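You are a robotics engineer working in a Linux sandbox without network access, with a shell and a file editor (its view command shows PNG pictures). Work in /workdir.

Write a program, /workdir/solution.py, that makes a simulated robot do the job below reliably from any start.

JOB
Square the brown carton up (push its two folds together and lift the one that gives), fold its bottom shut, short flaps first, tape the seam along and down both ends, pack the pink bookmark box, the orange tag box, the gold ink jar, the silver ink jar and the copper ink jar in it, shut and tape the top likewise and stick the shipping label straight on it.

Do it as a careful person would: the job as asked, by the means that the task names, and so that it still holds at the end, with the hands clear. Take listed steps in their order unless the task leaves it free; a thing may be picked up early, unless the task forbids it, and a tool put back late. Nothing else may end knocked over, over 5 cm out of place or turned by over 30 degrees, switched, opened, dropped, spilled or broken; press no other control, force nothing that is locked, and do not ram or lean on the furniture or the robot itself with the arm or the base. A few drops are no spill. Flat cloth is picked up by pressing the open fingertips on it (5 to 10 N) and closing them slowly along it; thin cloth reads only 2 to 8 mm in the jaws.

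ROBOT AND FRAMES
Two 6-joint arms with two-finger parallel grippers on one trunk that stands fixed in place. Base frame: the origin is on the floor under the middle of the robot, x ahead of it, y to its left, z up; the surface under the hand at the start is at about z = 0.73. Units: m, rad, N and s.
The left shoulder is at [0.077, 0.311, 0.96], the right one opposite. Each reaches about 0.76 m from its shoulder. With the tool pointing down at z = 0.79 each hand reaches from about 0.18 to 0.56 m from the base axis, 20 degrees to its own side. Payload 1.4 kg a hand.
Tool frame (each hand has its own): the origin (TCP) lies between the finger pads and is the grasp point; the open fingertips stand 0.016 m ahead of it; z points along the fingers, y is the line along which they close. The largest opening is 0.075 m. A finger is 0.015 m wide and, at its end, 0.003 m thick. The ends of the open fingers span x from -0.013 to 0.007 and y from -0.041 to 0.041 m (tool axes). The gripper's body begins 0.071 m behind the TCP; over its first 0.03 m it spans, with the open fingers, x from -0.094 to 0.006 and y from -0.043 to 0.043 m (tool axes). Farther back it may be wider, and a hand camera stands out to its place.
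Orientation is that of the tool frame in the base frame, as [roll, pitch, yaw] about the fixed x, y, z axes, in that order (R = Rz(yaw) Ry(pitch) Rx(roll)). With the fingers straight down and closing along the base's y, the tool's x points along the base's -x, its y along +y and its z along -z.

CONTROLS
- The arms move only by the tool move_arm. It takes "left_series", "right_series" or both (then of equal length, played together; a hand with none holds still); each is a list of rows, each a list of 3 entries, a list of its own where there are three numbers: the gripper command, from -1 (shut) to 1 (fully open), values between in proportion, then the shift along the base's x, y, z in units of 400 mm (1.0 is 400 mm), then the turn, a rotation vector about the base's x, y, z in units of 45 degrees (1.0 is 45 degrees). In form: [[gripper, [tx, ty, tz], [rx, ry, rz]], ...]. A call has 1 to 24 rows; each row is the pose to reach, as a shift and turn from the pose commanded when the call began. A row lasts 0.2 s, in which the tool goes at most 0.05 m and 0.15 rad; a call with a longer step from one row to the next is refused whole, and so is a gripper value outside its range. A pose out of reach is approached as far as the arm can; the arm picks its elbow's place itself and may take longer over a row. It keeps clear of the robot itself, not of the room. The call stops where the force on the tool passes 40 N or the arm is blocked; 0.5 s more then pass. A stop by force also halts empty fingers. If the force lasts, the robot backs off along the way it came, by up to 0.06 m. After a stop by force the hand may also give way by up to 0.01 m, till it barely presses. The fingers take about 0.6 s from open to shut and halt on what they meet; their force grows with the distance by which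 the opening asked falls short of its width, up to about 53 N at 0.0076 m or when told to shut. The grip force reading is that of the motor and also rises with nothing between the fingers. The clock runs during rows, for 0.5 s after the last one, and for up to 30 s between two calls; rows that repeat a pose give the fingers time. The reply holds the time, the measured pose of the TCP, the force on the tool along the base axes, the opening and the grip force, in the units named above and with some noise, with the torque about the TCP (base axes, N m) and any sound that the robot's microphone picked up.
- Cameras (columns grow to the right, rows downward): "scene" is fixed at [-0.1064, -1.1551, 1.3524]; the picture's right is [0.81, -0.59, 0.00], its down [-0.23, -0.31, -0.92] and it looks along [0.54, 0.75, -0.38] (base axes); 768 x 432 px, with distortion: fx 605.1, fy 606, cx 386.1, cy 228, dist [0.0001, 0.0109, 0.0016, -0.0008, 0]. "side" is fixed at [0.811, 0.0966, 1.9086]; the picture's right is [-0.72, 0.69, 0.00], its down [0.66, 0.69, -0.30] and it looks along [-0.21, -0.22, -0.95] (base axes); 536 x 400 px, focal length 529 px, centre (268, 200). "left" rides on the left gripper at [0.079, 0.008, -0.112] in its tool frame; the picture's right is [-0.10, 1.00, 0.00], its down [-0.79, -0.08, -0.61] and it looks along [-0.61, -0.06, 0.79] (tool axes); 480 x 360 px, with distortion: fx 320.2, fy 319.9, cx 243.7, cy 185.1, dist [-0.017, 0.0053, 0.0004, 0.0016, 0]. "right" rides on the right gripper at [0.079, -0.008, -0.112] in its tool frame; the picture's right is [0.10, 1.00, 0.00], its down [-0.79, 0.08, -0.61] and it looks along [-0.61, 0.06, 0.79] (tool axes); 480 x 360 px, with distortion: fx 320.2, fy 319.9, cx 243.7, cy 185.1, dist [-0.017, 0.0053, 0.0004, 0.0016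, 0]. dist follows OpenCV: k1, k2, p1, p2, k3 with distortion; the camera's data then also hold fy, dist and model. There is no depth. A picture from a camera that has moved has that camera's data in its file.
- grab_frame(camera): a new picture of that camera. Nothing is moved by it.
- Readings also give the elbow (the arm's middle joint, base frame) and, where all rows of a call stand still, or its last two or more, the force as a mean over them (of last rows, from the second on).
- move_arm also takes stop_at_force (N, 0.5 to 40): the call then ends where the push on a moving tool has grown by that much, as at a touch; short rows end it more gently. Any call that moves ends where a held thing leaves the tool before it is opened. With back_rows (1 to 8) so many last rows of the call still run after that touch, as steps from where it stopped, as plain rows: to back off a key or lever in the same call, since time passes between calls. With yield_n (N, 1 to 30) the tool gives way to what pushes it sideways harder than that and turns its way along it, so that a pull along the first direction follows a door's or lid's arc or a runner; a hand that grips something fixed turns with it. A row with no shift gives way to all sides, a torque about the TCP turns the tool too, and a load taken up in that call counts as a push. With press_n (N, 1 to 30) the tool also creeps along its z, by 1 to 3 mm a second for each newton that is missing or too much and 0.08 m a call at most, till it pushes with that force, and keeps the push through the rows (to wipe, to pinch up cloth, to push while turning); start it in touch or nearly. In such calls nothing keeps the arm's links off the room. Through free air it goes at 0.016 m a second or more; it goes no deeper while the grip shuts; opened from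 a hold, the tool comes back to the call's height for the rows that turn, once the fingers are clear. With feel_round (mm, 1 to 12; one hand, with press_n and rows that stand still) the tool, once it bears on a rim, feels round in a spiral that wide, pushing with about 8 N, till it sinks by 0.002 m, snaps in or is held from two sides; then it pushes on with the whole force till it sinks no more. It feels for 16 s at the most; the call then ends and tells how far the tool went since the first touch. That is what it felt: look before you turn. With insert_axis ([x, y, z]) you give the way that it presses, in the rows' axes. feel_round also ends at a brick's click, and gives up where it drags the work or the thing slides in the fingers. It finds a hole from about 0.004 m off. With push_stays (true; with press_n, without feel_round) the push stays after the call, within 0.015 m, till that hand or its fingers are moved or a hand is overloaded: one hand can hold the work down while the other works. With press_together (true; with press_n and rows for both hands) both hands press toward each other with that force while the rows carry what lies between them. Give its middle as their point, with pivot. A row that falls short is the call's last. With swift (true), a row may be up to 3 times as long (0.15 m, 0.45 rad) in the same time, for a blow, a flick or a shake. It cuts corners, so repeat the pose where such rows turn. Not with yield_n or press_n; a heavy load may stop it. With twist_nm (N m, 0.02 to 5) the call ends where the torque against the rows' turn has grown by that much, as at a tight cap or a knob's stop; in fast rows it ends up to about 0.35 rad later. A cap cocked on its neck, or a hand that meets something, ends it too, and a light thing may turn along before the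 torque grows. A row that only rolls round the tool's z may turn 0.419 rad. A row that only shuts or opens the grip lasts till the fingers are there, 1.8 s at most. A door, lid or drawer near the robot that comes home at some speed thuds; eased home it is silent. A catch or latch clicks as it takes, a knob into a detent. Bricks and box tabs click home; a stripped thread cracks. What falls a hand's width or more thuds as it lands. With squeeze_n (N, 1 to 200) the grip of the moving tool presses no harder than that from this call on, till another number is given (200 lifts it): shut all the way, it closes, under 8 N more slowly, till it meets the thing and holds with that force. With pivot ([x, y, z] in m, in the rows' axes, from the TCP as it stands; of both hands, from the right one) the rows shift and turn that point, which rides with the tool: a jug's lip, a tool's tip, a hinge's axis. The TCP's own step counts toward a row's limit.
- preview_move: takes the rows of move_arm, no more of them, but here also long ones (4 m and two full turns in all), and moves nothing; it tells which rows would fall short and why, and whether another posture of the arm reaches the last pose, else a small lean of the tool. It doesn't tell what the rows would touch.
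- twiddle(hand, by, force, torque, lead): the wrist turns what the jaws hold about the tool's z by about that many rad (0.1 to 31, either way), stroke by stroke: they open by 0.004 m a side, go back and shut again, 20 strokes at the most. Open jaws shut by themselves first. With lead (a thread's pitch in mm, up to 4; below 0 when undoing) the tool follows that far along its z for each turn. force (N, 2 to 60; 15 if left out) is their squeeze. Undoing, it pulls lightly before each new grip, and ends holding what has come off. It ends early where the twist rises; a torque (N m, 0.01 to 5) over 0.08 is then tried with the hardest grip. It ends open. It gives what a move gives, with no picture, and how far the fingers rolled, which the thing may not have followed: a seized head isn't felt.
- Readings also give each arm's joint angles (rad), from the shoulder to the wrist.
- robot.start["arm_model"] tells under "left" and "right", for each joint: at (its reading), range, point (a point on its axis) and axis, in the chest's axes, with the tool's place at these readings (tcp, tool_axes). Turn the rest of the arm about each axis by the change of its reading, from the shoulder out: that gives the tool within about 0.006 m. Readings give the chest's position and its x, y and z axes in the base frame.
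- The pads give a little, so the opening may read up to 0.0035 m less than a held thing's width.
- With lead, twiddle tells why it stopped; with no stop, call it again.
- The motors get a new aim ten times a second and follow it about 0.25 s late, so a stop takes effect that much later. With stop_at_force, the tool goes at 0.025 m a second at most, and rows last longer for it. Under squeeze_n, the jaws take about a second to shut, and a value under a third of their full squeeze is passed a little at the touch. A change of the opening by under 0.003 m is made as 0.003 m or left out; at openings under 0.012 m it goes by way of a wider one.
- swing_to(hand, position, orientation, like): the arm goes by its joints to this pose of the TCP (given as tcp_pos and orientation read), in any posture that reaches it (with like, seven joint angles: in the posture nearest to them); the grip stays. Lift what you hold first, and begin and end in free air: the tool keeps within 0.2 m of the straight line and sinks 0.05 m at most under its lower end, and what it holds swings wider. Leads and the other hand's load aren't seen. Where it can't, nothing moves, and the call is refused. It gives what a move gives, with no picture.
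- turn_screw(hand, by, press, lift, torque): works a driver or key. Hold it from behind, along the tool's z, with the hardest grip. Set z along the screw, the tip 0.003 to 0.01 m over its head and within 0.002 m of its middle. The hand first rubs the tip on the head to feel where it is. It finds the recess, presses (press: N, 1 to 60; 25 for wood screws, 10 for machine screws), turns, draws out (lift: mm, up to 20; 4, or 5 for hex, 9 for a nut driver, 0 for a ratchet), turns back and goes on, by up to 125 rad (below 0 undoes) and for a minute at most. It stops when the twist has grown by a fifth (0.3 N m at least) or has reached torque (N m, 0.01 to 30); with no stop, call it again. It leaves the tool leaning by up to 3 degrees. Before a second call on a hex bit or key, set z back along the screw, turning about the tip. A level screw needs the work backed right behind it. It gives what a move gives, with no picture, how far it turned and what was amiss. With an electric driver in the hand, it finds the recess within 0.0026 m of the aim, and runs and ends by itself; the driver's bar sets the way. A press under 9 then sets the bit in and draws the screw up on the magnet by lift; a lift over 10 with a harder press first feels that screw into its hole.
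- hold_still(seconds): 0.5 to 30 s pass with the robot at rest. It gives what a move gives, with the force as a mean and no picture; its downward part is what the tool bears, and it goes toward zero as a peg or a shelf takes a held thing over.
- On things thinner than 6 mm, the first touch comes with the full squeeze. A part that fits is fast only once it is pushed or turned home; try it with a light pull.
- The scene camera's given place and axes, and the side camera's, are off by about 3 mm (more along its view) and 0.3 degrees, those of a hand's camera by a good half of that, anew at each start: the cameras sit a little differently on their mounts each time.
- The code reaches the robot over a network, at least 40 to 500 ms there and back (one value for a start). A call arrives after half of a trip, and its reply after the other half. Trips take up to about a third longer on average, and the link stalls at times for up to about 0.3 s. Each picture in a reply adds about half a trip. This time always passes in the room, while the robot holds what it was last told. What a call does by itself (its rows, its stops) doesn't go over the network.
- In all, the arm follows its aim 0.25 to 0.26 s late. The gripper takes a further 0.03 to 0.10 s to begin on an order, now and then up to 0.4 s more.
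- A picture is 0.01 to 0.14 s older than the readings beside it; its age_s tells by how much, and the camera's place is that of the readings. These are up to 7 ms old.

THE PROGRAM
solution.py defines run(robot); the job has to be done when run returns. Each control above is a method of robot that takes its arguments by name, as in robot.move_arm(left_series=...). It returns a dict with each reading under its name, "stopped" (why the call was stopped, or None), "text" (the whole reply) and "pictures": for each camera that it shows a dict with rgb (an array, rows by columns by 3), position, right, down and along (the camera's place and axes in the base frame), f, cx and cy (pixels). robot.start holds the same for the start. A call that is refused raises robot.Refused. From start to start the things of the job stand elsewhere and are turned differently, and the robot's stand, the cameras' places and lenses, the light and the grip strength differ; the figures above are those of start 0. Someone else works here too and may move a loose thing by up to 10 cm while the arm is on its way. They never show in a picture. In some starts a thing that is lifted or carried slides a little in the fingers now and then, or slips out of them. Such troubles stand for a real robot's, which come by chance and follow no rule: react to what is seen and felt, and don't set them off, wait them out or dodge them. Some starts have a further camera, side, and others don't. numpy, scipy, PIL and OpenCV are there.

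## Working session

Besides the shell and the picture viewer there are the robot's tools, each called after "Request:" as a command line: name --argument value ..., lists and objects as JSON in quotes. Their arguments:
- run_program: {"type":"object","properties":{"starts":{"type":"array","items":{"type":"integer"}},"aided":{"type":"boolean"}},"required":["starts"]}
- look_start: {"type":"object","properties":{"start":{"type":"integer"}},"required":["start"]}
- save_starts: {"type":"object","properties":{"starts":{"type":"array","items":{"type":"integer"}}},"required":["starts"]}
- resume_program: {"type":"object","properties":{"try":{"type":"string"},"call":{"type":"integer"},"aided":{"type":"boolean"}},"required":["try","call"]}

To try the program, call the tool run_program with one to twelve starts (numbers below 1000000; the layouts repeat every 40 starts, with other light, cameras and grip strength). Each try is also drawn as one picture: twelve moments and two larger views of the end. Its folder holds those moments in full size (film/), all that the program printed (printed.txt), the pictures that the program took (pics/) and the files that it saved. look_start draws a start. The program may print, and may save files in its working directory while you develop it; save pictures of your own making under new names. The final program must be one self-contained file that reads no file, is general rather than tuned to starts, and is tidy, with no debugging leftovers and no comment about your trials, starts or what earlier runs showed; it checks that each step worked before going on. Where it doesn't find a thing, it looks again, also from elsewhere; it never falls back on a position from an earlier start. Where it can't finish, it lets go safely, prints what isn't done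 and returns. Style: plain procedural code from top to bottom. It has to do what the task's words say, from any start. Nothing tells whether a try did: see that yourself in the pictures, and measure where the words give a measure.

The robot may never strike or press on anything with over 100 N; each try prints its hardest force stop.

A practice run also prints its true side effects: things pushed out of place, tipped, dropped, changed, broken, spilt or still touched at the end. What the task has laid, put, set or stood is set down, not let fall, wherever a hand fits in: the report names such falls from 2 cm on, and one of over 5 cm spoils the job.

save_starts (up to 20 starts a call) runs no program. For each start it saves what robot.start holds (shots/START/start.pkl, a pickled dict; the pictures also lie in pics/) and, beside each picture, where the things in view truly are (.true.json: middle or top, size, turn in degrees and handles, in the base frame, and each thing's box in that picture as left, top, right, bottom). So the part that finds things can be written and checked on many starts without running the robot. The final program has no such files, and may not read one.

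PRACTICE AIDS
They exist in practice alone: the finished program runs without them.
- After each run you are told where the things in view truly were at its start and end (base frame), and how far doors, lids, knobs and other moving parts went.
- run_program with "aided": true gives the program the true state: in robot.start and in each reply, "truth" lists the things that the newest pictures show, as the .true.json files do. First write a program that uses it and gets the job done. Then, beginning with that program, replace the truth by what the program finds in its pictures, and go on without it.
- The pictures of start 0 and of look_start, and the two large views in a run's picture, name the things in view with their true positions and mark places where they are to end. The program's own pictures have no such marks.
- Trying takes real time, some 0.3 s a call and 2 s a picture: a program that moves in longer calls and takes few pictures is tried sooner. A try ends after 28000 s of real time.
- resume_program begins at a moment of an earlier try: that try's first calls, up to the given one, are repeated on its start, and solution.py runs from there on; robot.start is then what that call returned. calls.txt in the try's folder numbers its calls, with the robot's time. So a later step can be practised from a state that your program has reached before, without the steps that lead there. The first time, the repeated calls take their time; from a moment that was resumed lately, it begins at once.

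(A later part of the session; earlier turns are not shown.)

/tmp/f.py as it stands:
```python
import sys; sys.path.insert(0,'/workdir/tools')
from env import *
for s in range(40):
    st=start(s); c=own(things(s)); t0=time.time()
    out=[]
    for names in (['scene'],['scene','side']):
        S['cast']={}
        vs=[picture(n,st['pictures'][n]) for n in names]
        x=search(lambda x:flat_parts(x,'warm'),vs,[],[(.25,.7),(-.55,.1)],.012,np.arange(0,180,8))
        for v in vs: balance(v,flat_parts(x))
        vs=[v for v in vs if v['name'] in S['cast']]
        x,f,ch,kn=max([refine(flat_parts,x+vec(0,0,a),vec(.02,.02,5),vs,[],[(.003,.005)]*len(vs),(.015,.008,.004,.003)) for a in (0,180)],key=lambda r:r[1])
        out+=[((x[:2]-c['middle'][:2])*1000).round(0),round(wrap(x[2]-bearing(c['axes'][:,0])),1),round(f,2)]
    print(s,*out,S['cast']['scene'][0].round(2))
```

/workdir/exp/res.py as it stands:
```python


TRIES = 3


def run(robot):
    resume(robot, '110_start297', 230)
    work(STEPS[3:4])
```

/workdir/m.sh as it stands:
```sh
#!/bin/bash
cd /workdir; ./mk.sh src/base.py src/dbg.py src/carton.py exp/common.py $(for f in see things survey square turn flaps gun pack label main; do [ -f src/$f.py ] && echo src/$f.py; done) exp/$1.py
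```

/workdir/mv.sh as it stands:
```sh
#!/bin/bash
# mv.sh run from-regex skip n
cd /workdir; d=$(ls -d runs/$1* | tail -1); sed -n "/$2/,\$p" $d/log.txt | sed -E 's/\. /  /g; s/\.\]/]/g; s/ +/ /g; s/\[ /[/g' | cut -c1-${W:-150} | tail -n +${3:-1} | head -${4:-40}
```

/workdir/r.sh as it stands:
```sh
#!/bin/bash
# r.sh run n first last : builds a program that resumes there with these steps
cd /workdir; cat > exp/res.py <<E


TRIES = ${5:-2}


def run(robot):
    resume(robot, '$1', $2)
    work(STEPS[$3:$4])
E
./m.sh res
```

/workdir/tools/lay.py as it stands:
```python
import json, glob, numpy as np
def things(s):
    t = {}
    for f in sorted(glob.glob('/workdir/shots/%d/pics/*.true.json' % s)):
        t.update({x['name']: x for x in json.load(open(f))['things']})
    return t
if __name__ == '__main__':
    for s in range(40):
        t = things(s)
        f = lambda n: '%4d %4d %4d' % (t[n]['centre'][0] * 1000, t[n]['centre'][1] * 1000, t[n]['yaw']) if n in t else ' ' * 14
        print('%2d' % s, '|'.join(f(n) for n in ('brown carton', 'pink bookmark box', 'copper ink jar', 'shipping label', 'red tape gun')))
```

Request:
resume_program --try "110_start297" --call 230 --aided true

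```text
start 297: the program ran to its end; ended at 798 s after 168 calls; force stops 0; side effects: none; picture: runs/111_start297/film.png
truly, at the start (base frame, m): pink bookmark box middle [0.278, 0.007, 0.746], turned -90.0 degrees; brown carton inside top [0.307, -0.238, 0.808], turned -99.0 degrees; orange tag box middle [0.363, 0.006, 0.75], turned -90.0 degrees; gold ink jar middle [0.441, 0.07, 0.754], turned -90.0 degrees; silver ink jar middle [0.441, 0.006, 0.754], turned -90.0 degrees; copper ink jar middle [0.441, -0.058, 0.754], turned -90.0 degrees; shipping label middle [0.586, -0.064, 0.805], turned -92.0 degrees; brown carton left wall middle [0.356, -0.211, 0.738], turned to 2.0 degrees (shut 90.0, open 0.0); brown carton back wall middle [0.326, -0.394, 0.741], turned to 178.0 degrees (shut 90.0, open 0.0); brown carton front top flap middle [0.438, -0.26, 0.732], turned to 0.0 degrees (shut 90.0, open 0.0); brown carton left top flap middle [0.44, -0.225, 0.738], turned to 0.0 degrees (shut 90.0, open 0.0); brown carton front bottom flap middle [0.263, -0.231, 0.732], turned to 0.0 degrees (shut 90.0, open 0.0); brown carton left bottom flap middle [0.272, -0.197, 0.738], turned to 0.0 degrees (shut 90.0, open 0.0); brown carton back top flap middle [0.414, -0.408, 0.741], turned to 0.0 degrees (shut 90.0, open 0.0); brown carton back bottom flap middle [0.239, -0.379, 0.741], turned to 0.0 degrees (shut 90.0, open 0.0); brown carton right wall middle [0.321, -0.428, 0.734], turned to 2.0 degrees (shut 90.0, open 0.0)
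truly, at the end (base frame, m): brown carton middle [0.487, -0.196, 0.856], turned 136.0 degrees; pink bookmark box middle [0.278, 0.007, 0.746], turned -90.0 degrees; brown carton inside top [0.434, -0.252, 0.901], turned 136.0 degrees; orange tag box middle [0.363, 0.006, 0.75], turned -90.0 degrees; gold ink jar middle [0.441, 0.07, 0.754], turned -90.0 degrees; silver ink jar middle [0.441, 0.006, 0.754], turned -90.0 degrees; copper ink jar middle [0.441, -0.058, 0.754], turned -90.0 degrees; shipping label middle [0.586, -0.064, 0.805], turned -92.0 degrees; brown carton back bottom flap middle [0.404, -0.277, 0.907], turned to 89.8 degrees (shut 90.0, open 0.0); brown carton back wall middle [0.378, -0.305, 0.856], turned to 91.7 degrees (shut 90.0, open 0.0); brown carton left bottom flap middle [0.486, -0.301, 0.903], turned to 89.9 degrees (shut 90.0, open 0.0); brown carton left wall middle [0.513, -0.328, 0.856], turned to 88.3 degrees (shut 90.0, open 0.0); brown carton front bottom flap middle [0.461, -0.224, 0.907], turned to 90.2 degrees (shut 90.0, open 0.0); brown carton right bottom flap middle [0.378, -0.2, 0.901], turned to 93.3 degrees (shut 90.0, open 0.0); brown carton back top flap middle [0.378, -0.305, 0.768], turned to -0.6 degrees (shut 90.0, open 0.0); brown carton right wall middle [0.352, -0.173, 0.856], turned to 88.3 degrees (shut 90.0, open 0.0)
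truly, parts that move: brown carton left wall turns from 90 (shut) to 0 (open) degrees: 2 at the start, 2 to 135 on the way, 88.3 at the end; brown carton back wall turns from 90 (shut) to 0 (open) degrees: 178 at the start, 45 to 178 on the way, 91.7 at the end; brown carton front top flap turns from 90 (shut) to 0 (open) degrees: 0 at the start, 0 to 3.2 on the way, 1.8 at the end; brown carton left top flap turns from 90 (shut) to 0 (open) degrees: 0 at the start, 0 to 0 on the way, 0 at the end; brown carton front bottom flap turns from 90 (shut) to 0 (open) degrees: 0 at the start, -0.1 to 90.3 on the way, 90.2 at the end; brown carton left bottom flap turns from 90 (shut) to 0 (open) degrees: 0 at the start, -1.2 to 125.2 on the way, 89.9 at the end; brown carton back top flap turns from 90 (shut) to 0 (open) degrees: 0 at the start, -1.8 to 3.3 on the way, -0.6 at the end; brown carton back bottom flap turns from 90 (shut) to 0 (open) degrees: 0 at the start, -16.8 to 90 on the way, 89.8 at the end
The carton is packed, taped and labelled.
```

```bash
cd /workdir && W=170 ./mv.sh 111_start297 'STEP' 1 400 | grep -v "^ #\|travel\|aim\|off \|edge \|near 0\|press 0" | head -40; ./r.sh 110_start316 870 11 14 3
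```

```text
STEP shutting and taping the bottom 230 477.2
 see #233 0 ['sc', 'le'] found 0.59 [433 -265 857] yaw -42 open 89 [23 88 0 96 3 0 1 3] ERR [-3 -2 1] rot [0 -0 -1] open 2 flaps [23 88 -1 93 0 0 1 -0]
 see #234 1 ['sc', 'le', 'si'] found 0.63 [433 -265 857] yaw -41 open 89 [22 88 1 96 1 -0 -0 1] ERR [-3 -3 1] rot [0 -0 -0] open 1 flaps [23 88 -1 93 0 0 1 -0]
 see #238 0 ['sc', 'le'] found 0.63 [433 -265 857] yaw -41 open 89 [23 88 1 96 0 -0 -0 1] ERR [-3 -3 1] rot [0 -0 -1] open 1 flaps [23 88 -1 93 0 0 1 -0]
slide cost 5.7 [0.4328 -0.2653 0.8573] -41 -> [0.43 -0.2522 0.8573] -52 [0.43 -0.2522 -51.6453] [-0.1135 -0 -0 ] 0
 see #244 0 ['sc', 'le'] found 0.67 [433 -269 857] yaw -41 open 89 [26 88 -1 96 1 0 0 -0] ERR [-2 -6 1] rot [0 0 -0] open 1 flaps [23 88 -1 93 0 0 1 -0]
 span 2
 span 2
 span 2
 span 2
 see #259 0 ['sc', 'le'] found 0.72 [429 -251 857] yaw -51 open 89 [23 88 0 96 0 -1 -0 -0] ERR [-2 -3 1] rot [0 0 -0] open 0 flaps [23 87 -1 93 0 0 0 -0]
MARK creased 261
bear right cost 0.0
 see #266 0 ['sc'] found 0.74 [428 -256 857] yaw -51 open 89 [23 88 -0 96 -1 0 -0 -0] ERR [-3 -7 1] rot [0 0 0] open 0 flaps [23 96 -1 93 0 0 0 -0]
tuck 0 cost 0.0 [0 0 0 0 0 0 0 0 0 0 0 0 0]
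 see #284 0 ['sc', 'ri'] found 0.71 [422 -261 857] yaw -48 open 90 [86 90 -4 90 -0 2 4 4] ERR [-2 -6 1] rot [-0 -0 -1] open 2 flaps [80 89 -4 93 0 0 0 -0]
bear right cost 0.1
 see #291 0 ['sc'] found 0.69 [419 -265 857] yaw -49 open 90 [90 90 -7 90 -2 3 6 2] ERR [-5 -12 1] rot [0 0 -2] open 2 flaps [90 90 -4 93 0 0 0 -0]
MARK first 292
tuck 2 cost 18.3 [18 1 1 0 0 0 0 0 0 0 0 0 0]
 see #312 0 ['sc'] found 0.74 [420 -265 857] yaw -49 open 90 [90 90 46 90 -3 3 5 0] ERR [-5 -13 1] rot [0 -0 -2] open 1 flaps [90 90 44 93 0 0 0 -0]
 see #324 0 ['sc', 'ri'] found 0.72 [424 -253 857] yaw -48 open 89 [88 90 86 90 -6 0 0 0] ERR [-2 -2 1] rot [-0 -0 -0] open 1 flaps [90 90 87 93 0 0 0 -0]
MARK shut 325
 fit gun [0.4484 -0.5628 45.4472] found 0.87 doubt 1.7 [('right', 1173)] ERR -0 -6 -1
 ! heard: rip
 ! heard: rip
 ! heard: rip
 ! heard: rip
 ! heard: rip
 ! heard: rip
 ! heard: rip
 ! heard: rip
bear left cost 2.5
MARK steady 360
 ! heard: rip
 ! heard: rip
 ! heard: rip
 ! heard: rip
 ! heard: rip
 ! heard: rip
```

Request:
resume_program --try "110_start316" --call 870 --aided true

```text
start 316: the program ran to its end; ended at 1934 s after 71 calls; force stops 0; side effects: none; picture: runs/112_start316/film.png
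truly, at the start (base frame, m): brown carton middle [0.51, -0.155, 0.732], turned -90.0 degrees; pink bookmark box middle [0.435, 0.105, 0.746], turned -90.0 degrees; brown carton inside top [0.465, -0.155, 0.808], turned -90.0 degrees; orange tag box middle [0.52, 0.105, 0.75], turned -90.0 degrees; gold ink jar middle [0.598, 0.169, 0.754], turned -90.0 degrees; silver ink jar middle [0.598, 0.105, 0.754], turned -90.0 degrees; copper ink jar middle [0.598, 0.041, 0.754], turned -90.0 degrees; shipping label middle [0.727, 0.04, 0.805], turned -90.0 degrees; brown carton front bottom flap middle [0.421, -0.155, 0.732], turned to 0.0 degrees (shut 90.0, open 0.0); brown carton left bottom flap middle [0.425, -0.12, 0.738], turned to 0.0 degrees (shut 90.0, open 0.0); brown carton back bottom flap middle [0.421, -0.305, 0.741], turned to 0.0 degrees (shut 90.0, open 0.0); brown carton right bottom flap middle [0.425, -0.34, 0.734], turned to -0.0 degrees (shut 90.0, open 0.0); brown carton left wall middle [0.51, -0.12, 0.738], turned to 2.0 degrees (shut 90.0, open 0.0); order tray middle [0.515, 0.105, 0.735], turned -90.0 degrees; brown carton back wall middle [0.51, -0.305, 0.741], turned to 178.0 degrees (shut 90.0, open 0.0); brown carton right wall middle [0.51, -0.34, 0.734], turned to 2.0 degrees (shut 90.0, open 0.0)
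truly, at the end (base frame, m): brown carton middle [0.507, -0.145, 0.782], turned -45.0 degrees; pink bookmark box middle [0.498, -0.184, 0.749], turned 136.0 degrees; brown carton inside top [0.453, -0.199, 0.738], turned -45.0 degrees; orange tag box middle [0.475, -0.257, 0.753], turned -45.0 degrees; gold ink jar middle [0.524, -0.232, 0.781], turned -170.0 degrees; silver ink jar middle [0.49, -0.189, 0.781], turned -157.0 degrees; copper ink jar middle [0.478, -0.266, 0.789], turned 172.0 degrees; shipping label middle [0.481, -0.179, 0.835], turned -133.0 degrees; brown carton back top flap middle [0.428, -0.229, 0.833], turned to 90.0 degrees (shut 90.0, open 0.0); brown carton front top flap middle [0.48, -0.172, 0.833], turned to 90.2 degrees (shut 90.0, open 0.0); brown carton left top flap middle [0.403, -0.148, 0.827], turned to 92.7 degrees (shut 90.0, open 0.0); brown carton right top flap middle [0.506, -0.254, 0.829], turned to 89.9 degrees (shut 90.0, open 0.0); brown carton left wall middle [0.375, -0.122, 0.782], turned to 88.5 degrees (shut 90.0, open 0.0); brown carton back wall middle [0.401, -0.256, 0.782], turned to 91.5 degrees (shut 90.0, open 0.0); brown carton right wall middle [0.533, -0.28, 0.782], turned to 88.5 degrees (shut 90.0, open 0.0); brown carton left bottom flap middle [0.403, -0.148, 0.735], turned to 89.7 degrees (shut 90.0, open 0.0)
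truly, parts that move: brown carton front bottom flap turns from 90 (shut) to 0 (open) degrees: 0 at the start, -0.8 to 90.3 on the way, 90 at the end; brown carton left bottom flap turns from 90 (shut) to 0 (open) degrees: 0 at the start, -1.6 to 101.9 on the way, 89.7 at the end; brown carton back bottom flap turns from 90 (shut) to 0 (open) degrees: 0 at the start, -18.1 to 90.3 on the way, 90 at the end; brown carton right bottom flap turns from 90 (shut) to 0 (open) degrees: -0 at the start, -4.9 to 172 on the way, 89.7 at the end; brown carton left wall turns from 90 (shut) to 0 (open) degrees: 2 at the start, 2 to 135 on the way, 88.5 at the end; brown carton back wall turns from 90 (shut) to 0 (open) degrees: 178 at the start, 45 to 178 on the way, 91.5 at the end; brown carton right wall turns from 90 (shut) to 0 (open) degrees: 2 at the start, 2 to 135 on the way, 88.5 at the end; brown carton left top flap turns from 90 (shut) to 0 (open) degrees: 0 at the start, -4.3 to 172 on the way, 92.7 at the end
The carton is packed, taped and labelled.
```

```bash
cd /workdir && W=150 ./mv.sh 112_start316 'STEP' 1 22 | grep -v "travel\|aim"; ./m.sh full && OMP_NUM_THREADS=1 LIM=6 python3 tools/dry.py 12 2>&1 | tail -4
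```

```text
STEP taking the label 870 1777.1
 #871 r [359 -440 990] e [0 -1 -0] F [2 -0 1] w0.0/41 
 #872 l [634 94 911] e [-4 -1 -1] F [-4 3 -0] w0.0/45 
 fit label [0.7236 0.0361 0.0433] found 0.90 doubt 2.1 [('left', 635)] ERR -3 -4 0
 fit label [0.7618 0.0359 0.1399] found 0.44 doubt 2.6 [('left', 534)] ERR 35 -4 0
 fit label [0.7609 0.0388 26.8521] found 0.18 doubt 2.6 [('left', 545)] ERR 34 -1 27
label cost 0.1 [1 0 0] [0 1 0]
 #874 l [636 36 795] e [-2 -0 -10] F [-0 -0 2] w20.0/0 
 #875 l [637 34 797] e [-2 -2 -8] F [1 1 2] w0.0/44 
 #876 l [660 37 806] e [1 1 1] F [-4 2 3] w41.8/0 
 #877 l [660 37 806] e [1 1 1] F [-3 2 1] w41.8/0 
 #878 l [658 33 805] e [-0 -3 -0] F [2 -1 0] w41.8/0 
 #879 l [658 38 801] e [-1 2 -4] F [2 -2 -0] w41.8/0 
 #880 l [689 36 807] e [0 0 2] F [-5 3 3] w41.8/0 
 #881 l [689 36 805] e [0 0 -0] F [-5 3 3] w41.8/0 
 #882 l [690 36 807] e [1 -1 2] F [-5 2 3] w0.3/58 
 #883 l [625 42 800] e [-4 6 -20] F [4 -1 -4] w0.3/58 
 #884 l [576 40 861] e [-2 4 -14] F [3 -1 -2] w0.3/58 
12 549c 1141s 21s clri:8 paor:7 While taking the label: the fingers missed the label. 
```

```bash
cd /workdir && grep -n "finger_force\|label" tools/dry.py | cut -c1-220
```

```text
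35:        for k in ('tray','gun','label','pink','orange','gold','silver','copper'): G['note'](k,L[k])
45:    G['see_carton']=see; G['tape_shows']=lambda *a: True; G['label_in']=lambda v,p,a:(1,(p,a))
68:    print('%2d'%n,'%dc %ds %.0fs'%(r.n,r.now['t'],time.time()-t0),' '.join('%s:%.0f'%c for c in costs if c[1]>LIM),out.getvalue().split('Not done')[0].replace('The carton is packed, taped and labelled.','').replace('\
```

Request:
run_program --starts '[320,321,322,324,325,326,327,329,331,332,333,334]' --aided true

```text
start 320: the program ran to its end; ended at 1896 s after 986 calls; force stops 0; side effects: none; picture: runs/113_start320/film.png
truly, at the start (base frame, m): brown carton middle [0.503, -0.152, 0.732], turned -91.0 degrees; pink bookmark box middle [0.391, 0.108, 0.746], turned -94.0 degrees; brown carton inside top [0.459, -0.151, 0.808], turned -91.0 degrees; orange tag box middle [0.476, 0.102, 0.75], turned -94.0 degrees; gold ink jar middle [0.558, 0.16, 0.754], turned -94.0 degrees; silver ink jar middle [0.554, 0.096, 0.754], turned -94.0 degrees; copper ink jar middle [0.549, 0.032, 0.754], turned -94.0 degrees; shipping label middle [0.65, 0.035, 0.805], turned -85.0 degrees; order tray middle [0.471, 0.102, 0.735], turned -94.0 degrees; brown carton left bottom flap middle [0.419, -0.116, 0.738], turned to 0.0 degrees (shut 90.0, open 0.0); brown carton front bottom flap middle [0.414, -0.151, 0.732], turned to 0.0 degrees (shut 90.0, open 0.0); brown carton left wall middle [0.504, -0.117, 0.738], turned to 2.0 degrees (shut 90.0, open 0.0); brown carton back bottom flap middle [0.412, -0.301, 0.741], turned to 0.0 degrees (shut 90.0, open 0.0); brown carton right bottom flap middle [0.415, -0.336, 0.734], turned to -0.0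 degrees (shut 90.0, open 0.0); brown carton back wall middle [0.501, -0.302, 0.741], turned to 178.0 degrees (shut 90.0, open 0.0); brown carton left top flap middle [0.589, -0.118, 0.738], turned to 0.0 degrees (shut 90.0, open 0.0)
truly, at the end (base frame, m): brown carton middle [0.513, -0.14, 0.782], turned -48.0 degrees; shipping label middle [0.486, -0.175, 0.835], turned -137.0 degrees; brown carton back top flap middle [0.432, -0.222, 0.833], turned to 90.0 degrees (shut 90.0, open 0.0); brown carton back wall middle [0.403, -0.247, 0.782], turned to 92.6 degrees (shut 90.0, open 0.0); brown carton right top flap middle [0.506, -0.249, 0.829], turned to 89.9 degrees (shut 90.0, open 0.0); brown carton right wall middle [0.533, -0.277, 0.782], turned to 87.4 degrees (shut 90.0, open 0.0); red tape gun middle [0.496, -0.597, 0.759], turned 18.0 degrees; brown carton front top flap middle [0.485, -0.165, 0.833], turned to 90.2 degrees (shut 90.0, open 0.0); brown carton left top flap middle [0.41, -0.137, 0.826], turned to 94.3 degrees (shut 90.0, open 0.0); brown carton back bottom flap middle [0.432, -0.222, 0.732], turned to 90.0 degrees (shut 90.0, open 0.0); order tray middle [0.471, 0.102, 0.735], turned -94.0 degrees; orange t-shirt middle [0.701, 0.353, 0.766], its own corners (two of the hem, then the upper outer ends) [[0.705, 0.274, 0.735], [0.697, 0.346, 0.735], [0.799, 0.402, 0.735], [0.624, 0.298, 0.735]], the middle of its top edge [0.724, 0.437, 0.739], 21% lying open; shirt basket middle [0.71, 0.35, 0.772], turned 0.0 degrees
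truly, parts that move: brown carton left bottom flap turns from 90 (shut) to 0 (open) degrees: 0 at the start, -0.8 to 99.2 on the way, 89.7 at the end; brown carton front bottom flap turns from 90 (shut) to 0 (open) degrees: 0 at the start, 0 to 90.3 on the way, 90 at the end; brown carton left wall turns from 90 (shut) to 0 (open) degrees: 2 at the start, 2 to 135 on the way, 87.4 at the end; brown carton back bottom flap turns from 90 (shut) to 0 (open) degrees: 0 at the start, -17.3 to 90 on the way, 90 at the end; brown carton right bottom flap turns from 90 (shut) to 0 (open) degrees: -0 at the start, -3.4 to 172 on the way, 89.7 at the end; brown carton back wall turns from 90 (shut) to 0 (open) degrees: 178 at the start, 45 to 178 on the way, 92.6 at the end; brown carton left top flap turns from 90 (shut) to 0 (open) degrees: 0 at the start, -3.1 to 172 on the way, 94.3 at the end; brown carton right wall turns from 90 (shut) to 0 (open) degrees: 2 at the start, 2 to 135 on the way, 87.4 at the end
While shutting and taping the top: the tape tore.
The carton is packed, taped and labelled.

start 321: the program ran to its end; ended at 2349 s after 1188 calls; force stops 0; side effects: none; picture: runs/113_start321/film.png
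truly, at the start (base frame, m): brown carton middle [0.481, -0.198, 0.732], turned -62.0 degrees; pink bookmark box middle [0.393, 0.101, 0.746], turned -86.0 degrees; brown carton inside top [0.442, -0.219, 0.808], turned -62.0 degrees; orange tag box middle [0.478, 0.107, 0.75], turned -86.0 degrees; gold ink jar middle [0.551, 0.177, 0.754], turned -86.0 degrees; silver ink jar middle [0.556, 0.113, 0.754], turned -86.0 degrees; copper ink jar middle [0.56, 0.049, 0.754], turned -86.0 degrees; shipping label middle [0.688, 0.034, 0.805], turned -76.0 degrees; brown carton left bottom flap middle [0.39, -0.207, 0.738], turned to 0.0 degrees (shut 90.0, open 0.0); brown carton front bottom flap middle [0.403, -0.24, 0.732], turned to 0.0 degrees (shut 90.0, open 0.0); brown carton left wall middle [0.465, -0.167, 0.738], turned to 2.0 degrees (shut 90.0, open 0.0); brown carton left top flap middle [0.54, -0.127, 0.738], turned to 0.0 degrees (shut 90.0, open 0.0); brown carton back bottom flap middle [0.474, -0.372, 0.741], turned to 0.0 degrees (shut 90.0, open 0.0); brown carton front top flap middle [0.56, -0.157, 0.732], turned to 0.0 degrees (shut 90.0, open 0.0); brown carton back wall middle [0.552, -0.331, 0.741], turned to 178.0 degrees (shut 90.0, open 0.0); brown carton right bottom flap middle [0.493, -0.402, 0.734], turned to -0.0 degrees (shut 90.0, open 0.0)
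truly, at the end (base frame, m): brown carton middle [0.499, -0.157, 0.782], turned -39.0 degrees; orange tag box middle [0.466, -0.269, 0.753], turned 140.0 degrees; shipping label middle [0.47, -0.194, 0.835], turned -130.0 degrees; brown carton back top flap middle [0.425, -0.246, 0.833], turned to 90.0 degrees (shut 90.0, open 0.0); brown carton back wall middle [0.401, -0.275, 0.782], turned to 89.7 degrees (shut 90.0, open 0.0); brown carton right top flap middle [0.507, -0.263, 0.829], turned to 89.9 degrees (shut 90.0, open 0.0); brown carton left top flap middle [0.393, -0.17, 0.828], turned to 91.3 degrees (shut 90.0, open 0.0); brown carton right wall middle [0.536, -0.287, 0.782], turned to 90.3 degrees (shut 90.0, open 0.0); brown carton front top flap middle [0.475, -0.187, 0.833], turned to 90.2 degrees (shut 90.0, open 0.0); red tape gun middle [0.495, -0.588, 0.759], turned 2.0 degrees; brown carton back bottom flap middle [0.425, -0.246, 0.732], turned to 90.0 degrees (shut 90.0, open 0.0); brown carton left wall middle [0.363, -0.145, 0.782], turned to 90.3 degrees (shut 90.0, open 0.0); order tray middle [0.474, 0.111, 0.735], turned -87.0 degrees; orange t-shirt middle [0.701, 0.353, 0.766], its own corners (two of the hem, then the upper outer ends) [[0.705, 0.274, 0.735], [0.697, 0.346, 0.735], [0.799, 0.402, 0.735], [0.624, 0.298, 0.735]], the middle of its top edge [0.724, 0.437, 0.739], 21% lying open; shirt basket middle [0.71, 0.35, 0.772], turned 0.0 degrees
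truly, parts that move: brown carton left bottom flap turns from 90 (shut) to 0 (open) degrees: 0 at the start, -0.2 to 95.2 on the way, 89.7 at the end; brown carton front bottom flap turns from 90 (shut) to 0 (open) degrees: 0 at the start, -0.8 to 90.3 on the way, 90.1 at the end; brown carton left wall turns from 90 (shut) to 0 (open) degrees: 2 at the start, 2 to 135 on the way, 90.3 at the end; brown carton left top flap turns from 90 (shut) to 0 (open) degrees: 0 at the start, -1.1 to 172 on the way, 91.3 at the end; brown carton back bottom flap turns from 90 (shut) to 0 (open) degrees: 0 at the start, -2 to 90.3 on the way, 90 at the end; brown carton front top flap turns from 90 (shut) to 0 (open) degrees: 0 at the start, -1.9 to 90.3 on the way, 90.2 at the end; brown carton back wall turns from 90 (shut) to 0 (open) degrees: 178 at the start, 45 to 178 on the way, 89.7 at the end; brown carton right bottom flap turns from 90 (shut) to 0 (open) degrees: -0 at the start, -3.4 to 172 on the way, 89.7 at the end
While squaring the carton up: the fold does not give.
While squaring the carton up: the fold does not give.
While shutting and taping the bottom: the right arm was stopped on its way.
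While packing the pink bookmark box: the pink bookmark box was moved.
While packing the pink bookmark box: the pink bookmark box slipped from the fingers.
While packing the pink bookmark box: the pink bookmark box slipped from the fingers.
While packing the orange tag box: the right arm was stopped on its way.
While packing the orange tag box: the orange tag box was moved.
While packing the orange tag box: the orange tag box was moved.
While shutting and taping the top: the right arm was stopped on its way.
The carton is packed, taped and labelled.

start 322: the program ran to its end; ended at 2076 s after 524 calls; force stops 0; side effects: none; picture: runs/113_start322/film.png
truly, at the start (base frame, m): brown carton middle [0.481, -0.097, 0.732], turned -74.0 degrees; pink bookmark box middle [0.392, 0.152, 0.746], turned -89.0 degrees; brown carton inside top [0.438, -0.109, 0.808], turned -74.0 degrees; orange tag box middle [0.477, 0.153, 0.75], turned -89.0 degrees; gold ink jar middle [0.554, 0.218, 0.754], turned -89.0 degrees; silver ink jar middle [0.555, 0.154, 0.754], turned -89.0 degrees; copper ink jar middle [0.556, 0.09, 0.754], turned -89.0 degrees; shipping label middle [0.691, 0.084, 0.805], turned -95.0 degrees; order tray middle [0.472, 0.153, 0.735], turned -89.0 degrees; brown carton left bottom flap middle [0.39, -0.086, 0.738], turned to 0.0 degrees (shut 90.0, open 0.0); brown carton front bottom flap middle [0.396, -0.121, 0.732], turned to 0.0 degrees (shut 90.0, open 0.0); brown carton left wall middle [0.472, -0.063, 0.738], turned to 2.0 degrees (shut 90.0, open 0.0); brown carton back bottom flap middle [0.437, -0.265, 0.741], turned to 0.0 degrees (shut 90.0, open 0.0); brown carton left top flap middle [0.553, -0.04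, 0.738], turned to 0.0 degrees (shut 90.0, open 0.0); brown carton right bottom flap middle [0.45, -0.298, 0.734], turned to -0.0 degrees (shut 90.0, open 0.0); brown carton back wall middle [0.522, -0.241, 0.741], turned to 178.0 degrees (shut 90.0, open 0.0)
truly, at the end (base frame, m): brown carton middle [0.476, -0.125, 0.856], turned 139.0 degrees; pink bookmark box middle [0.392, 0.152, 0.746], turned -89.0 degrees; brown carton inside top [0.425, -0.183, 0.901], turned 139.0 degrees; orange tag box middle [0.477, 0.153, 0.75], turned -89.0 degrees; gold ink jar middle [0.554, 0.218, 0.754], turned -89.0 degrees; silver ink jar middle [0.555, 0.154, 0.754], turned -89.0 degrees; copper ink jar middle [0.556, 0.09, 0.754], turned -89.0 degrees; shipping label middle [0.691, 0.084, 0.805], turned -95.0 degrees; brown carton back bottom flap middle [0.39, -0.214, 0.93], turned to 52.3 degrees (shut 90.0, open 0.0); brown carton back wall middle [0.37, -0.237, 0.856], turned to 92.3 degrees (shut 90.0, open 0.0); brown carton left bottom flap middle [0.479, -0.229, 0.904], turned to 88.7 degrees (shut 90.0, open 0.0); brown carton left wall middle [0.506, -0.255, 0.856], turned to 87.7 degrees (shut 90.0, open 0.0); brown carton back top flap middle [0.37, -0.237, 0.768], turned to 0.0 degrees (shut 90.0, open 0.0); brown carton front bottom flap middle [0.456, -0.148, 0.93], turned to 52.4 degrees (shut 90.0, open 0.0); brown carton right bottom flap middle [0.366, -0.133, 0.901], turned to 93.2 degrees (shut 90.0, open 0.0); brown carton left top flap middle [0.506, -0.255, 0.772], turned to 0.0 degrees (shut 90.0, open 0.0)
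truly, parts that move: brown carton left bottom flap turns from 90 (shut) to 0 (open) degrees: 0 at the start, -1.8 to 91.1 on the way, 88.7 at the end; brown carton front bottom flap turns from 90 (shut) to 0 (open) degrees: 0 at the start, -0.4 to 90.3 on the way, 52.4 at the end; brown carton left wall turns from 90 (shut) to 0 (open) degrees: 2 at the start, 2 to 135 on the way, 87.7 at the end; brown carton back bottom flap turns from 90 (shut) to 0 (open) degrees: 0 at the start, -3 to 89.6 on the way, 52.3 at the end; brown carton left top flap turns from 90 (shut) to 0 (open) degrees: 0 at the start, 0 to 0 on the way, 0 at the end; brown carton right bottom flap turns from 90 (shut) to 0 (open) degrees: -0 at the start, -3.9 to 172 on the way, 93.2 at the end; brown carton back wall turns from 90 (shut) to 0 (open) degrees: 178 at the start, 45 to 178 on the way, 92.3 at the end; brown carton right wall turns from 90 (shut) to 0 (open) degrees: 2 at the start, 2 to 135 on the way, 87.7 at the end
While shutting and taping the bottom: the right arm was stopped on its way.
While shutting and taping the bottom: the tape gun is not to be found.
While shutting and taping the bottom: the tape gun is not to be found.
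While shutting and taping the bottom: the tape gun is not to be found.
While shutting and taping the bottom: the tape gun is not to be found.
While shutting and taping the bottom: the tape gun is not to be found.
Not done: shutting and taping the bottom; turning the carton over; packing the pink bookmark box; packing the orange tag box; packing the gold ink jar; packing the silver ink jar; packing the copper ink jar; shutting and taping the top; taking the label; laying the label on; pressing the label on; putting the tape gun back.

start 324: the program ran to its end; ended at 2712 s after 1224 calls; force stops 0; side effects: none; picture: runs/113_start324/film.png
truly, at the start (base frame, m): brown carton middle [0.41, -0.155, 0.732], turned -90.0 degrees; pink bookmark box middle [0.335, 0.105, 0.746], turned -90.0 degrees; brown carton inside top [0.365, -0.155, 0.808], turned -90.0 degrees; orange tag box middle [0.42, 0.105, 0.75], turned -90.0 degrees; gold ink jar middle [0.498, 0.169, 0.754], turned -90.0 degrees; silver ink jar middle [0.498, 0.105, 0.754], turned -90.0 degrees; copper ink jar middle [0.498, 0.041, 0.754], turned -90.0 degrees; shipping label middle [0.627, 0.04, 0.805], turned -90.0 degrees; brown carton left bottom flap middle [0.325, -0.12, 0.738], turned to 0.0 degrees (shut 90.0, open 0.0); brown carton front bottom flap middle [0.321, -0.155, 0.732], turned to 0.0 degrees (shut 90.0, open 0.0); brown carton left wall middle [0.41, -0.12, 0.738], turned to 2.0 degrees (shut 90.0, open 0.0); brown carton back bottom flap middle [0.321, -0.305, 0.741], turned to 0.0 degrees (shut 90.0, open 0.0); brown carton left top flap middle [0.495, -0.12, 0.738], turned to 0.0 degrees (shut 90.0, open 0.0); brown carton back wall middle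 [0.41, -0.305, 0.741], turned to 178.0 degrees (shut 90.0, open 0.0); brown carton front top flap middle [0.499, -0.155, 0.732], turned to 0.0 degrees (shut 90.0, open 0.0); brown carton right bottom flap middle [0.325, -0.34, 0.734], turned to -0.0 degrees (shut 90.0, open 0.0)
truly, at the end (base frame, m): brown carton middle [0.456, -0.116, 0.782], turned -44.0 degrees; pink bookmark box middle [0.439, -0.157, 0.749], turned -45.0 degrees; brown carton inside top [0.402, -0.172, 0.738], turned -44.0 degrees; orange tag box middle [0.406, -0.216, 0.753], turned -49.0 degrees; gold ink jar middle [0.476, -0.202, 0.781], turned 174.0 degrees; silver ink jar middle [0.437, -0.167, 0.781], turned 62.0 degrees; copper ink jar middle [0.422, -0.227, 0.789], turned -157.0 degrees; shipping label middle [0.627, 0.04, 0.805], turned -90.0 degrees; brown carton right top flap middle [0.484, -0.25, 0.867], turned to 1.5 degrees (shut 90.0, open 0.0); brown carton back top flap middle [0.373, -0.207, 0.856], turned to 53.5 degrees (shut 90.0, open 0.0); brown carton back wall middle [0.351, -0.229, 0.782], turned to 91.2 degrees (shut 90.0, open 0.0); red tape gun middle [0.427, -0.619, 0.759], turned 42.0 degrees; brown carton right wall middle [0.484, -0.25, 0.782], turned to 88.8 degrees (shut 90.0, open 0.0); brown carton front top flap middle [0.435, -0.138, 0.856], turned to 52.1 degrees (shut 90.0, open 0.0); brown carton right bottom flap middle [0.456, -0.224, 0.735], turned to 89.7 degrees (shut 90.0, open 0.0); orange t-shirt middle [0.651, 0.353, 0.766], its own corners (two of the hem, then the upper outer ends) [[0.655, 0.274, 0.735], [0.647, 0.346, 0.735], [0.749, 0.403, 0.735], [0.574, 0.298, 0.735]], the middle of its top edge [0.673, 0.437, 0.739], 21% lying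 open
truly, parts that move: brown carton left bottom flap turns from 90 (shut) to 0 (open) degrees: 0 at the start, -2.7 to 96.9 on the way, 89.7 at the end; brown carton front bottom flap turns from 90 (shut) to 0 (open) degrees: 0 at the start, -0.1 to 90.3 on the way, 90 at the end; brown carton left wall turns from 90 (shut) to 0 (open) degrees: 2 at the start, 2 to 135 on the way, 88.8 at the end; brown carton back bottom flap turns from 90 (shut) to 0 (open) degrees: 0 at the start, -0.3 to 90.3 on the way, 90 at the end; brown carton left top flap turns from 90 (shut) to 0 (open) degrees: 0 at the start, -1.2 to 172 on the way, 93.9 at the end; brown carton back wall turns from 90 (shut) to 0 (open) degrees: 178 at the start, 45 to 178 on the way, 91.2 at the end; brown carton front top flap turns from 90 (shut) to 0 (open) degrees: 0 at the start, -2 to 90.5 on the way, 52.1 at the end; brown carton right bottom flap turns from 90 (shut) to 0 (open) degrees: -0 at the start, -4.1 to 172 on the way, 89.7 at the end
While shutting and taping the bottom: the tape does not cover the seam.
While shutting and taping the bottom: the tape does not cover the seam.
While packing the orange tag box: the orange tag box was moved.
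While shutting and taping the top: the flap does not fold.
While shutting and taping the top: the fingers missed the flap.
While shutting and taping the top: the flap does not fold.
While shutting and taping the top: the tape gun has left the carton.
While shutting and taping the top: the tape gun has left the carton.
While shutting and taping the top: the tape gun has left the carton.
Not done: shutting and taping the top; taking the label; laying the label on; pressing the label on; putting the tape gun back.

start 325: the program ran to its end; ended at 2580 s after 1400 calls; force stops 0; side effects: none; picture: runs/113_start325/film.png
truly, at the start (base frame, m): brown carton middle [0.422, -0.149, 0.732], turned -81.0 degrees; pink bookmark box middle [0.39, 0.114, 0.746], turned -92.0 degrees; brown carton inside top [0.378, -0.156, 0.808], turned -81.0 degrees; orange tag box middle [0.475, 0.111, 0.75], turned -92.0 degrees; gold ink jar middle [0.555, 0.172, 0.754], turned -92.0 degrees; silver ink jar middle [0.553, 0.108, 0.754], turned -92.0 degrees; copper ink jar middle [0.55, 0.044, 0.754], turned -92.0 degrees; shipping label middle [0.677, 0.04, 0.805], turned -90.0 degrees; brown carton left bottom flap middle [0.332, -0.128, 0.738], turned to 0.0 degrees (shut 90.0, open 0.0); brown carton front bottom flap middle [0.334, -0.163, 0.732], turned to 0.0 degrees (shut 90.0, open 0.0); brown carton left wall middle [0.416, -0.114, 0.738], turned to 2.0 degrees (shut 90.0, open 0.0); brown carton left top flap middle [0.5, -0.101, 0.738], turned to 0.0 degrees (shut 90.0, open 0.0); brown carton front top flap middle [0.51, -0.135, 0.732], turned to 0.0 degrees (shut 90.0, open 0.0); brown carton back bottom flap middle [0.358, -0.311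, 0.741], turned to 0.0 degrees (shut 90.0, open 0.0); brown carton back wall middle [0.446, -0.297, 0.741], turned to 178.0 degrees (shut 90.0, open 0.0); brown carton right bottom flap middle [0.368, -0.345, 0.734], turned to -0.0 degrees (shut 90.0, open 0.0)
truly, at the end (base frame, m): brown carton middle [0.508, -0.147, 0.782], turned -30.0 degrees; pink bookmark box middle [0.503, -0.193, 0.749], turned -31.0 degrees; brown carton inside top [0.47, -0.214, 0.738], turned -30.0 degrees; orange tag box middle [0.483, -0.256, 0.754], turned 145.0 degrees; gold ink jar middle [0.553, -0.23, 0.782], turned 68.0 degrees; silver ink jar middle [0.504, -0.204, 0.782], turned 102.0 degrees; copper ink jar middle [0.514, -0.275, 0.79], turned -160.0 degrees; shipping label middle [0.677, 0.04, 0.805], turned -90.0 degrees; brown carton back top flap middle [0.433, -0.281, 0.872], turned to -0.7 degrees (shut 90.0, open 0.0); brown carton back wall middle [0.433, -0.281, 0.783], turned to 90.5 degrees (shut 90.0, open 0.0); red tape gun middle [0.419, -0.601, 0.759], turned 44.0 degrees; brown carton right top flap middle [0.569, -0.269, 0.868], turned to -1.1 degrees (shut 90.0, open 0.0); brown carton left top flap middle [0.374, -0.158, 0.868], turned to -0.0 degrees (shut 90.0, open 0.0); brown carton back bottom flap middle [0.452, -0.248, 0.732], turned to 89.6 degrees (shut 90.0, open 0.0); brown carton right wall middle [0.568, -0.269, 0.783], turned to 89.5 degrees (shut 90.0, open 0.0); brown carton left wall middle [0.373, -0.158, 0.783], turned to 89.5 degrees (shut 90.0, open 0.0)
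truly, parts that move: brown carton left bottom flap turns from 90 (shut) to 0 (open) degrees: 0 at the start, 0 to 95.1 on the way, 89.7 at the end; brown carton front bottom flap turns from 90 (shut) to 0 (open) degrees: 0 at the start, -0.5 to 90.3 on the way, 89.6 at the end; brown carton left wall turns from 90 (shut) to 0 (open) degrees: 2 at the start, 2 to 135 on the way, 89.5 at the end; brown carton left top flap turns from 90 (shut) to 0 (open) degrees: 0 at the start, -4.7 to 4.7 on the way, -0 at the end; brown carton front top flap turns from 90 (shut) to 0 (open) degrees: 0 at the start, -2.1 to 1.7 on the way, -1.5 at the end; brown carton back bottom flap turns from 90 (shut) to 0 (open) degrees: 0 at the start, -1.9 to 90.3 on the way, 89.6 at the end; brown carton back wall turns from 90 (shut) to 0 (open) degrees: 178 at the start, 45 to 178 on the way, 90.5 at the end; brown carton right bottom flap turns from 90 (shut) to 0 (open) degrees: -0 at the start, -5.3 to 172 on the way, 89.8 at the end
While packing the pink bookmark box: the pink bookmark box was moved.
While shutting and taping the top: the flap does not fold.
While shutting and taping the top: the carton does not come to stand where it should.
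While shutting and taping the top: the carton does not come to stand where it should.
While shutting and taping the top: the carton does not come to stand where it should.
While shutting and taping the top: the carton does not come to stand where it should.
While shutting and taping the top: the carton does not come to stand where it should.
Not done: shutting and taping the top; taking the label; laying the label on; pressing the label on; putting the tape gun back.

start 326: the program ran to its end; ended at 767 s after 385 calls; force stops 0; side effects: none; picture: runs/113_start326/film.png
truly, at the start (base frame, m): pink bookmark box middle [0.33, 0.063, 0.746], turned -89.0 degrees; brown carton inside top [0.351, -0.214, 0.808], turned -59.0 degrees; orange tag box middle [0.414, 0.065, 0.75], turned -89.0 degrees; gold ink jar middle [0.491, 0.131, 0.754], turned -89.0 degrees; silver ink jar middle [0.492, 0.067, 0.754], turned -89.0 degrees; copper ink jar middle [0.494, 0.003, 0.754], turned -89.0 degrees; shipping label middle [0.602, -0.019, 0.805], turned -83.0 degrees; brown carton left bottom flap middle [0.298, -0.205, 0.738], turned to 0.0 degrees (shut 90.0, open 0.0); brown carton front bottom flap middle [0.313, -0.237, 0.732], turned to 0.0 degrees (shut 90.0, open 0.0); brown carton left wall middle [0.371, -0.161, 0.738], turned to 2.0 degrees (shut 90.0, open 0.0); brown carton left top flap middle [0.444, -0.118, 0.738], turned to 0.0 degrees (shut 90.0, open 0.0); brown carton back bottom flap middle [0.39, -0.366, 0.741], turned to 0.0 degrees (shut 90.0, open 0.0); brown carton front top flap middle [0.465, -0.146, 0.732], turned to 0.0 degrees (shut 90.0, open 0.0); brown carton back wall middle [0.466, -0.32, 0.741],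 turned to 178.0 degrees (shut 90.0, open 0.0); brown carton right bottom flap middle [0.411, -0.394, 0.734], turned to -0.0 degrees (shut 90.0, open 0.0); brown carton back top flap middle [0.542, -0.274, 0.741], turned to 0.0 degrees (shut 90.0, open 0.0)
truly, at the end (base frame, m): brown carton middle [0.469, -0.134, 0.856], turned 137.0 degrees; pink bookmark box middle [0.33, 0.063, 0.746], turned -89.0 degrees; orange tag box middle [0.414, 0.065, 0.75], turned -89.0 degrees; gold ink jar middle [0.491, 0.131, 0.754], turned -89.0 degrees; silver ink jar middle [0.492, 0.067, 0.754], turned -89.0 degrees; copper ink jar middle [0.494, 0.003, 0.754], turned -89.0 degrees; shipping label middle [0.602, -0.019, 0.805], turned -83.0 degrees; brown carton back bottom flap middle [0.381, -0.22, 0.931], turned to 52.1 degrees (shut 90.0, open 0.0); brown carton back wall middle [0.36, -0.242, 0.856], turned to 92.1 degrees (shut 90.0, open 0.0); brown carton left bottom flap middle [0.469, -0.237, 0.904], turned to 88.6 degrees (shut 90.0, open 0.0); brown carton left wall middle [0.496, -0.265, 0.856], turned to 87.9 degrees (shut 90.0, open 0.0); brown carton front bottom flap middle [0.448, -0.156, 0.93], turned to 52.7 degrees (shut 90.0, open 0.0); brown carton back top flap middle [0.36, -0.242, 0.768], turned to 0.1 degrees (shut 90.0, open 0.0); brown carton right bottom flap middle [0.36, -0.138, 0.902], turned to 91.6 degrees (shut 90.0, open 0.0); brown carton left top flap middle [0.496, -0.265, 0.772], turned to -0.4 degrees (shut 90.0, open 0.0); orange t-shirt middle [0.651, 0.303, 0.766], its own corners (two of the hem, then the upper outer ends) [[0.655, 0.224, 0.735], [0.647, 0.296, 0.735], [0.749, 0.352, 0.735], [0.574, 0.248, 0.735]], the middle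 of its top edge [0.674, 0.387, 0.739], 21% lying open
truly, parts that move: brown carton left bottom flap turns from 90 (shut) to 0 (open) degrees: 0 at the start, 0 to 103.4 on the way, 88.6 at the end; brown carton front bottom flap turns from 90 (shut) to 0 (open) degrees: 0 at the start, 0 to 90.3 on the way, 52.7 at the end; brown carton left wall turns from 90 (shut) to 0 (open) degrees: 2 at the start, 2 to 135 on the way, 87.9 at the end; brown carton left top flap turns from 90 (shut) to 0 (open) degrees: 0 at the start, -0.4 to 0.4 on the way, -0.4 at the end; brown carton back bottom flap turns from 90 (shut) to 0 (open) degrees: 0 at the start, -6 to 88.6 on the way, 52.1 at the end; brown carton front top flap turns from 90 (shut) to 0 (open) degrees: 0 at the start, 0 to 3.7 on the way, 1.6 at the end; brown carton back wall turns from 90 (shut) to 0 (open) degrees: 178 at the start, 45 to 178 on the way, 92.1 at the end; brown carton right bottom flap turns from 90 (shut) to 0 (open) degrees: -0 at the start, -5 to 172 on the way, 91.6 at the end
While shutting and taping the bottom: the tape gun was stopped.
While shutting and taping the bottom: the tape gun is out of reach.
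While shutting and taping the bottom: the tape gun is out of reach.
While shutting and taping the bottom: the tape gun is out of reach.
While shutting and taping the bottom: the tape gun is out of reach.
While shutting and taping the bottom: the tape gun is out of reach.
Not done: shutting and taping the bottom; turning the carton over; packing the pink bookmark box; packing the orange tag box; packing the gold ink jar; packing the silver ink jar; packing the copper ink jar; shutting and taping the top; taking the label; laying the label on; pressing the label on; putting the tape gun back.

start 327: the program ran to its end; ended at 1918 s after 844 calls; force stops 0; side effects: none; picture: runs/113_start327/film.png
truly, at the start (base frame, m): brown carton middle [0.464, -0.151, 0.732], turned -102.0 degrees; pink bookmark box middle [0.335, 0.105, 0.746], turned -90.0 degrees; brown carton inside top [0.42, -0.142, 0.808], turned -102.0 degrees; orange tag box middle [0.42, 0.105, 0.75], turned -90.0 degrees; gold ink jar middle [0.498, 0.169, 0.754], turned -90.0 degrees; silver ink jar middle [0.498, 0.105, 0.754], turned -90.0 degrees; copper ink jar middle [0.498, 0.041, 0.754], turned -90.0 degrees; shipping label middle [0.627, 0.04, 0.805], turned -90.0 degrees; brown carton left bottom flap middle [0.388, -0.099, 0.738], turned to 0.0 degrees (shut 90.0, open 0.0); brown carton front bottom flap middle [0.377, -0.133, 0.732], turned to 0.0 degrees (shut 90.0, open 0.0); brown carton back bottom flap middle [0.347, -0.28, 0.741], turned to 0.0 degrees (shut 90.0, open 0.0); brown carton left wall middle [0.471, -0.116, 0.738], turned to 2.0 degrees (shut 90.0, open 0.0); brown carton right bottom flap middle [0.344, -0.315, 0.734], turned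 to -0.0 degrees (shut 90.0, open 0.0); brown carton back wall middle [0.434, -0.298, 0.741], turned to 178.0 degrees (shut 90.0, open 0.0); brown carton right wall middle [0.427, -0.332, 0.734], turned to 2.0 degrees (shut 90.0, open 0.0); brown carton left top flap middle [0.554, -0.133, 0.738], turned to 0.0 degrees (shut 90.0, open 0.0)
truly, at the end (base frame, m): brown carton middle [0.495, -0.148, 0.782], turned -47.0 degrees; pink bookmark box middle [0.478, -0.189, 0.749], turned -46.0 degrees; brown carton inside top [0.439, -0.2, 0.738], turned -47.0 degrees; orange tag box middle [0.447, -0.258, 0.753], turned 131.0 degrees; gold ink jar middle [0.507, -0.241, 0.781], turned 169.0 degrees; copper ink jar middle [0.462, -0.271, 0.789], turned -174.0 degrees; shipping label middle [0.458, -0.185, 0.835], turned -138.0 degrees; brown carton back top flap middle [0.412, -0.228, 0.833], turned to 90.1 degrees (shut 90.0, open 0.0); brown carton right top flap middle [0.489, -0.256, 0.829], turned to 89.9 degrees (shut 90.0, open 0.0); brown carton back wall middle [0.384, -0.254, 0.782], turned to 91.0 degrees (shut 90.0, open 0.0); red tape gun middle [0.479, -0.555, 0.759], turned 10.0 degrees; brown carton right wall middle [0.515, -0.284, 0.782], turned to 89.0 degrees (shut 90.0, open 0.0); brown carton front top flap middle [0.467, -0.174, 0.833], turned to 90.2 degrees (shut 90.0, open 0.0); brown carton left top flap middle [0.39, -0.147, 0.826], turned to 94.4 degrees (shut 90.0, open 0.0); brown carton back bottom flap middle [0.412, -0.228, 0.732], turned to 90.0 degrees (shut 90.0, open 0.0); brown carton right bottom flap middle [0.489, -0.256, 0.735], turned to 89.7 degrees (shut 90.0, open 0.0)
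truly, parts that move: brown carton left bottom flap turns from 90 (shut) to 0 (open) degrees: 0 at the start, -1.1 to 97 on the way, 89.7 at the end; brown carton front bottom flap turns from 90 (shut) to 0 (open) degrees: 0 at the start, -1.2 to 90.3 on the way, 90 at the end; brown carton back bottom flap turns from 90 (shut) to 0 (open) degrees: 0 at the start, -3.1 to 90.3 on the way, 90 at the end; brown carton left wall turns from 90 (shut) to 0 (open) degrees: 2 at the start, 2 to 135 on the way, 89 at the end; brown carton right bottom flap turns from 90 (shut) to 0 (open) degrees: -0 at the start, -3.5 to 172 on the way, 89.7 at the end; brown carton back wall turns from 90 (shut) to 0 (open) degrees: 178 at the start, 45 to 178 on the way, 91 at the end; brown carton right wall turns from 90 (shut) to 0 (open) degrees: 2 at the start, 2 to 135 on the way, 89 at the end; brown carton left top flap turns from 90 (shut) to 0 (open) degrees: 0 at the start, -4.2 to 172 on the way, 94.4 at the end
The carton is packed, taped and labelled.

start 329: the program ran to its end; ended at 1428 s after 785 calls; force stops 0; side effects: none; picture: runs/113_start329/film.png
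truly, at the start (base frame, m): brown carton middle [0.491, -0.144, 0.732], turned -88.0 degrees; pink bookmark box middle [0.393, 0.133, 0.746], turned -88.0 degrees; brown carton inside top [0.446, -0.146, 0.808], turned -88.0 degrees; orange tag box middle [0.478, 0.136, 0.75], turned -88.0 degrees; gold ink jar middle [0.554, 0.203, 0.754], turned -88.0 degrees; silver ink jar middle [0.556, 0.139, 0.754], turned -88.0 degrees; copper ink jar middle [0.558, 0.075, 0.754], turned -88.0 degrees; shipping label middle [0.649, 0.086, 0.805], turned -90.0 degrees; brown carton left bottom flap middle [0.404, -0.113, 0.738], turned to 0.0 degrees (shut 90.0, open 0.0); brown carton front bottom flap middle [0.402, -0.148, 0.732], turned to 0.0 degrees (shut 90.0, open 0.0); brown carton left wall middle [0.489, -0.109, 0.738], turned to 2.0 degrees (shut 90.0, open 0.0); brown carton back bottom flap middle [0.408, -0.298, 0.741], turned to 0.0 degrees (shut 90.0, open 0.0); brown carton right bottom flap middle [0.413, -0.333, 0.734], turned to -0.0 degrees (shut 90.0, open 0.0); brown carton back wall middle [0.497, -0.294, 0.741], turned to 178.0 degrees (shut 90.0, open 0.0); brown carton left top flap middle [0.574, -0.106, 0.738], turned to 0.0 degrees (shut 90.0, open 0.0); order tray middle [0.473, 0.136, 0.735], turned -88.0 degrees
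truly, at the end (base frame, m): brown carton middle [0.511, -0.15, 0.856], turned 139.0 degrees; pink bookmark box middle [0.393, 0.133, 0.746], turned -88.0 degrees; brown carton inside top [0.461, -0.208, 0.901], turned 139.0 degrees; orange tag box middle [0.478, 0.136, 0.75], turned -88.0 degrees; gold ink jar middle [0.554, 0.203, 0.754], turned -88.0 degrees; silver ink jar middle [0.556, 0.139, 0.754], turned -88.0 degrees; copper ink jar middle [0.558, 0.075, 0.754], turned -88.0 degrees; shipping label middle [0.649, 0.086, 0.805], turned -90.0 degrees; brown carton back wall middle [0.407, -0.262, 0.856], turned to 92.1 degrees (shut 90.0, open 0.0); brown carton back bottom flap middle [0.432, -0.233, 0.907], turned to 90.2 degrees (shut 90.0, open 0.0); brown carton left bottom flap middle [0.516, -0.253, 0.903], turned to 89.9 degrees (shut 90.0, open 0.0); brown carton left wall middle [0.544, -0.279, 0.856], turned to 87.9 degrees (shut 90.0, open 0.0); brown carton back top flap middle [0.408, -0.262, 0.768], turned to 1.4 degrees (shut 90.0, open 0.0); brown carton right bottom flap middle [0.403, -0.159, 0.902], turned to 91.3 degrees (shut 90.0, open 0.0); red tape gun middle [0.431, -0.605, 0.759], turned 44.0 degrees; brown carton front bottom flap middle [0.487, -0.178, 0.907], turned to 90.1 degrees (shut 90.0, open 0.0)
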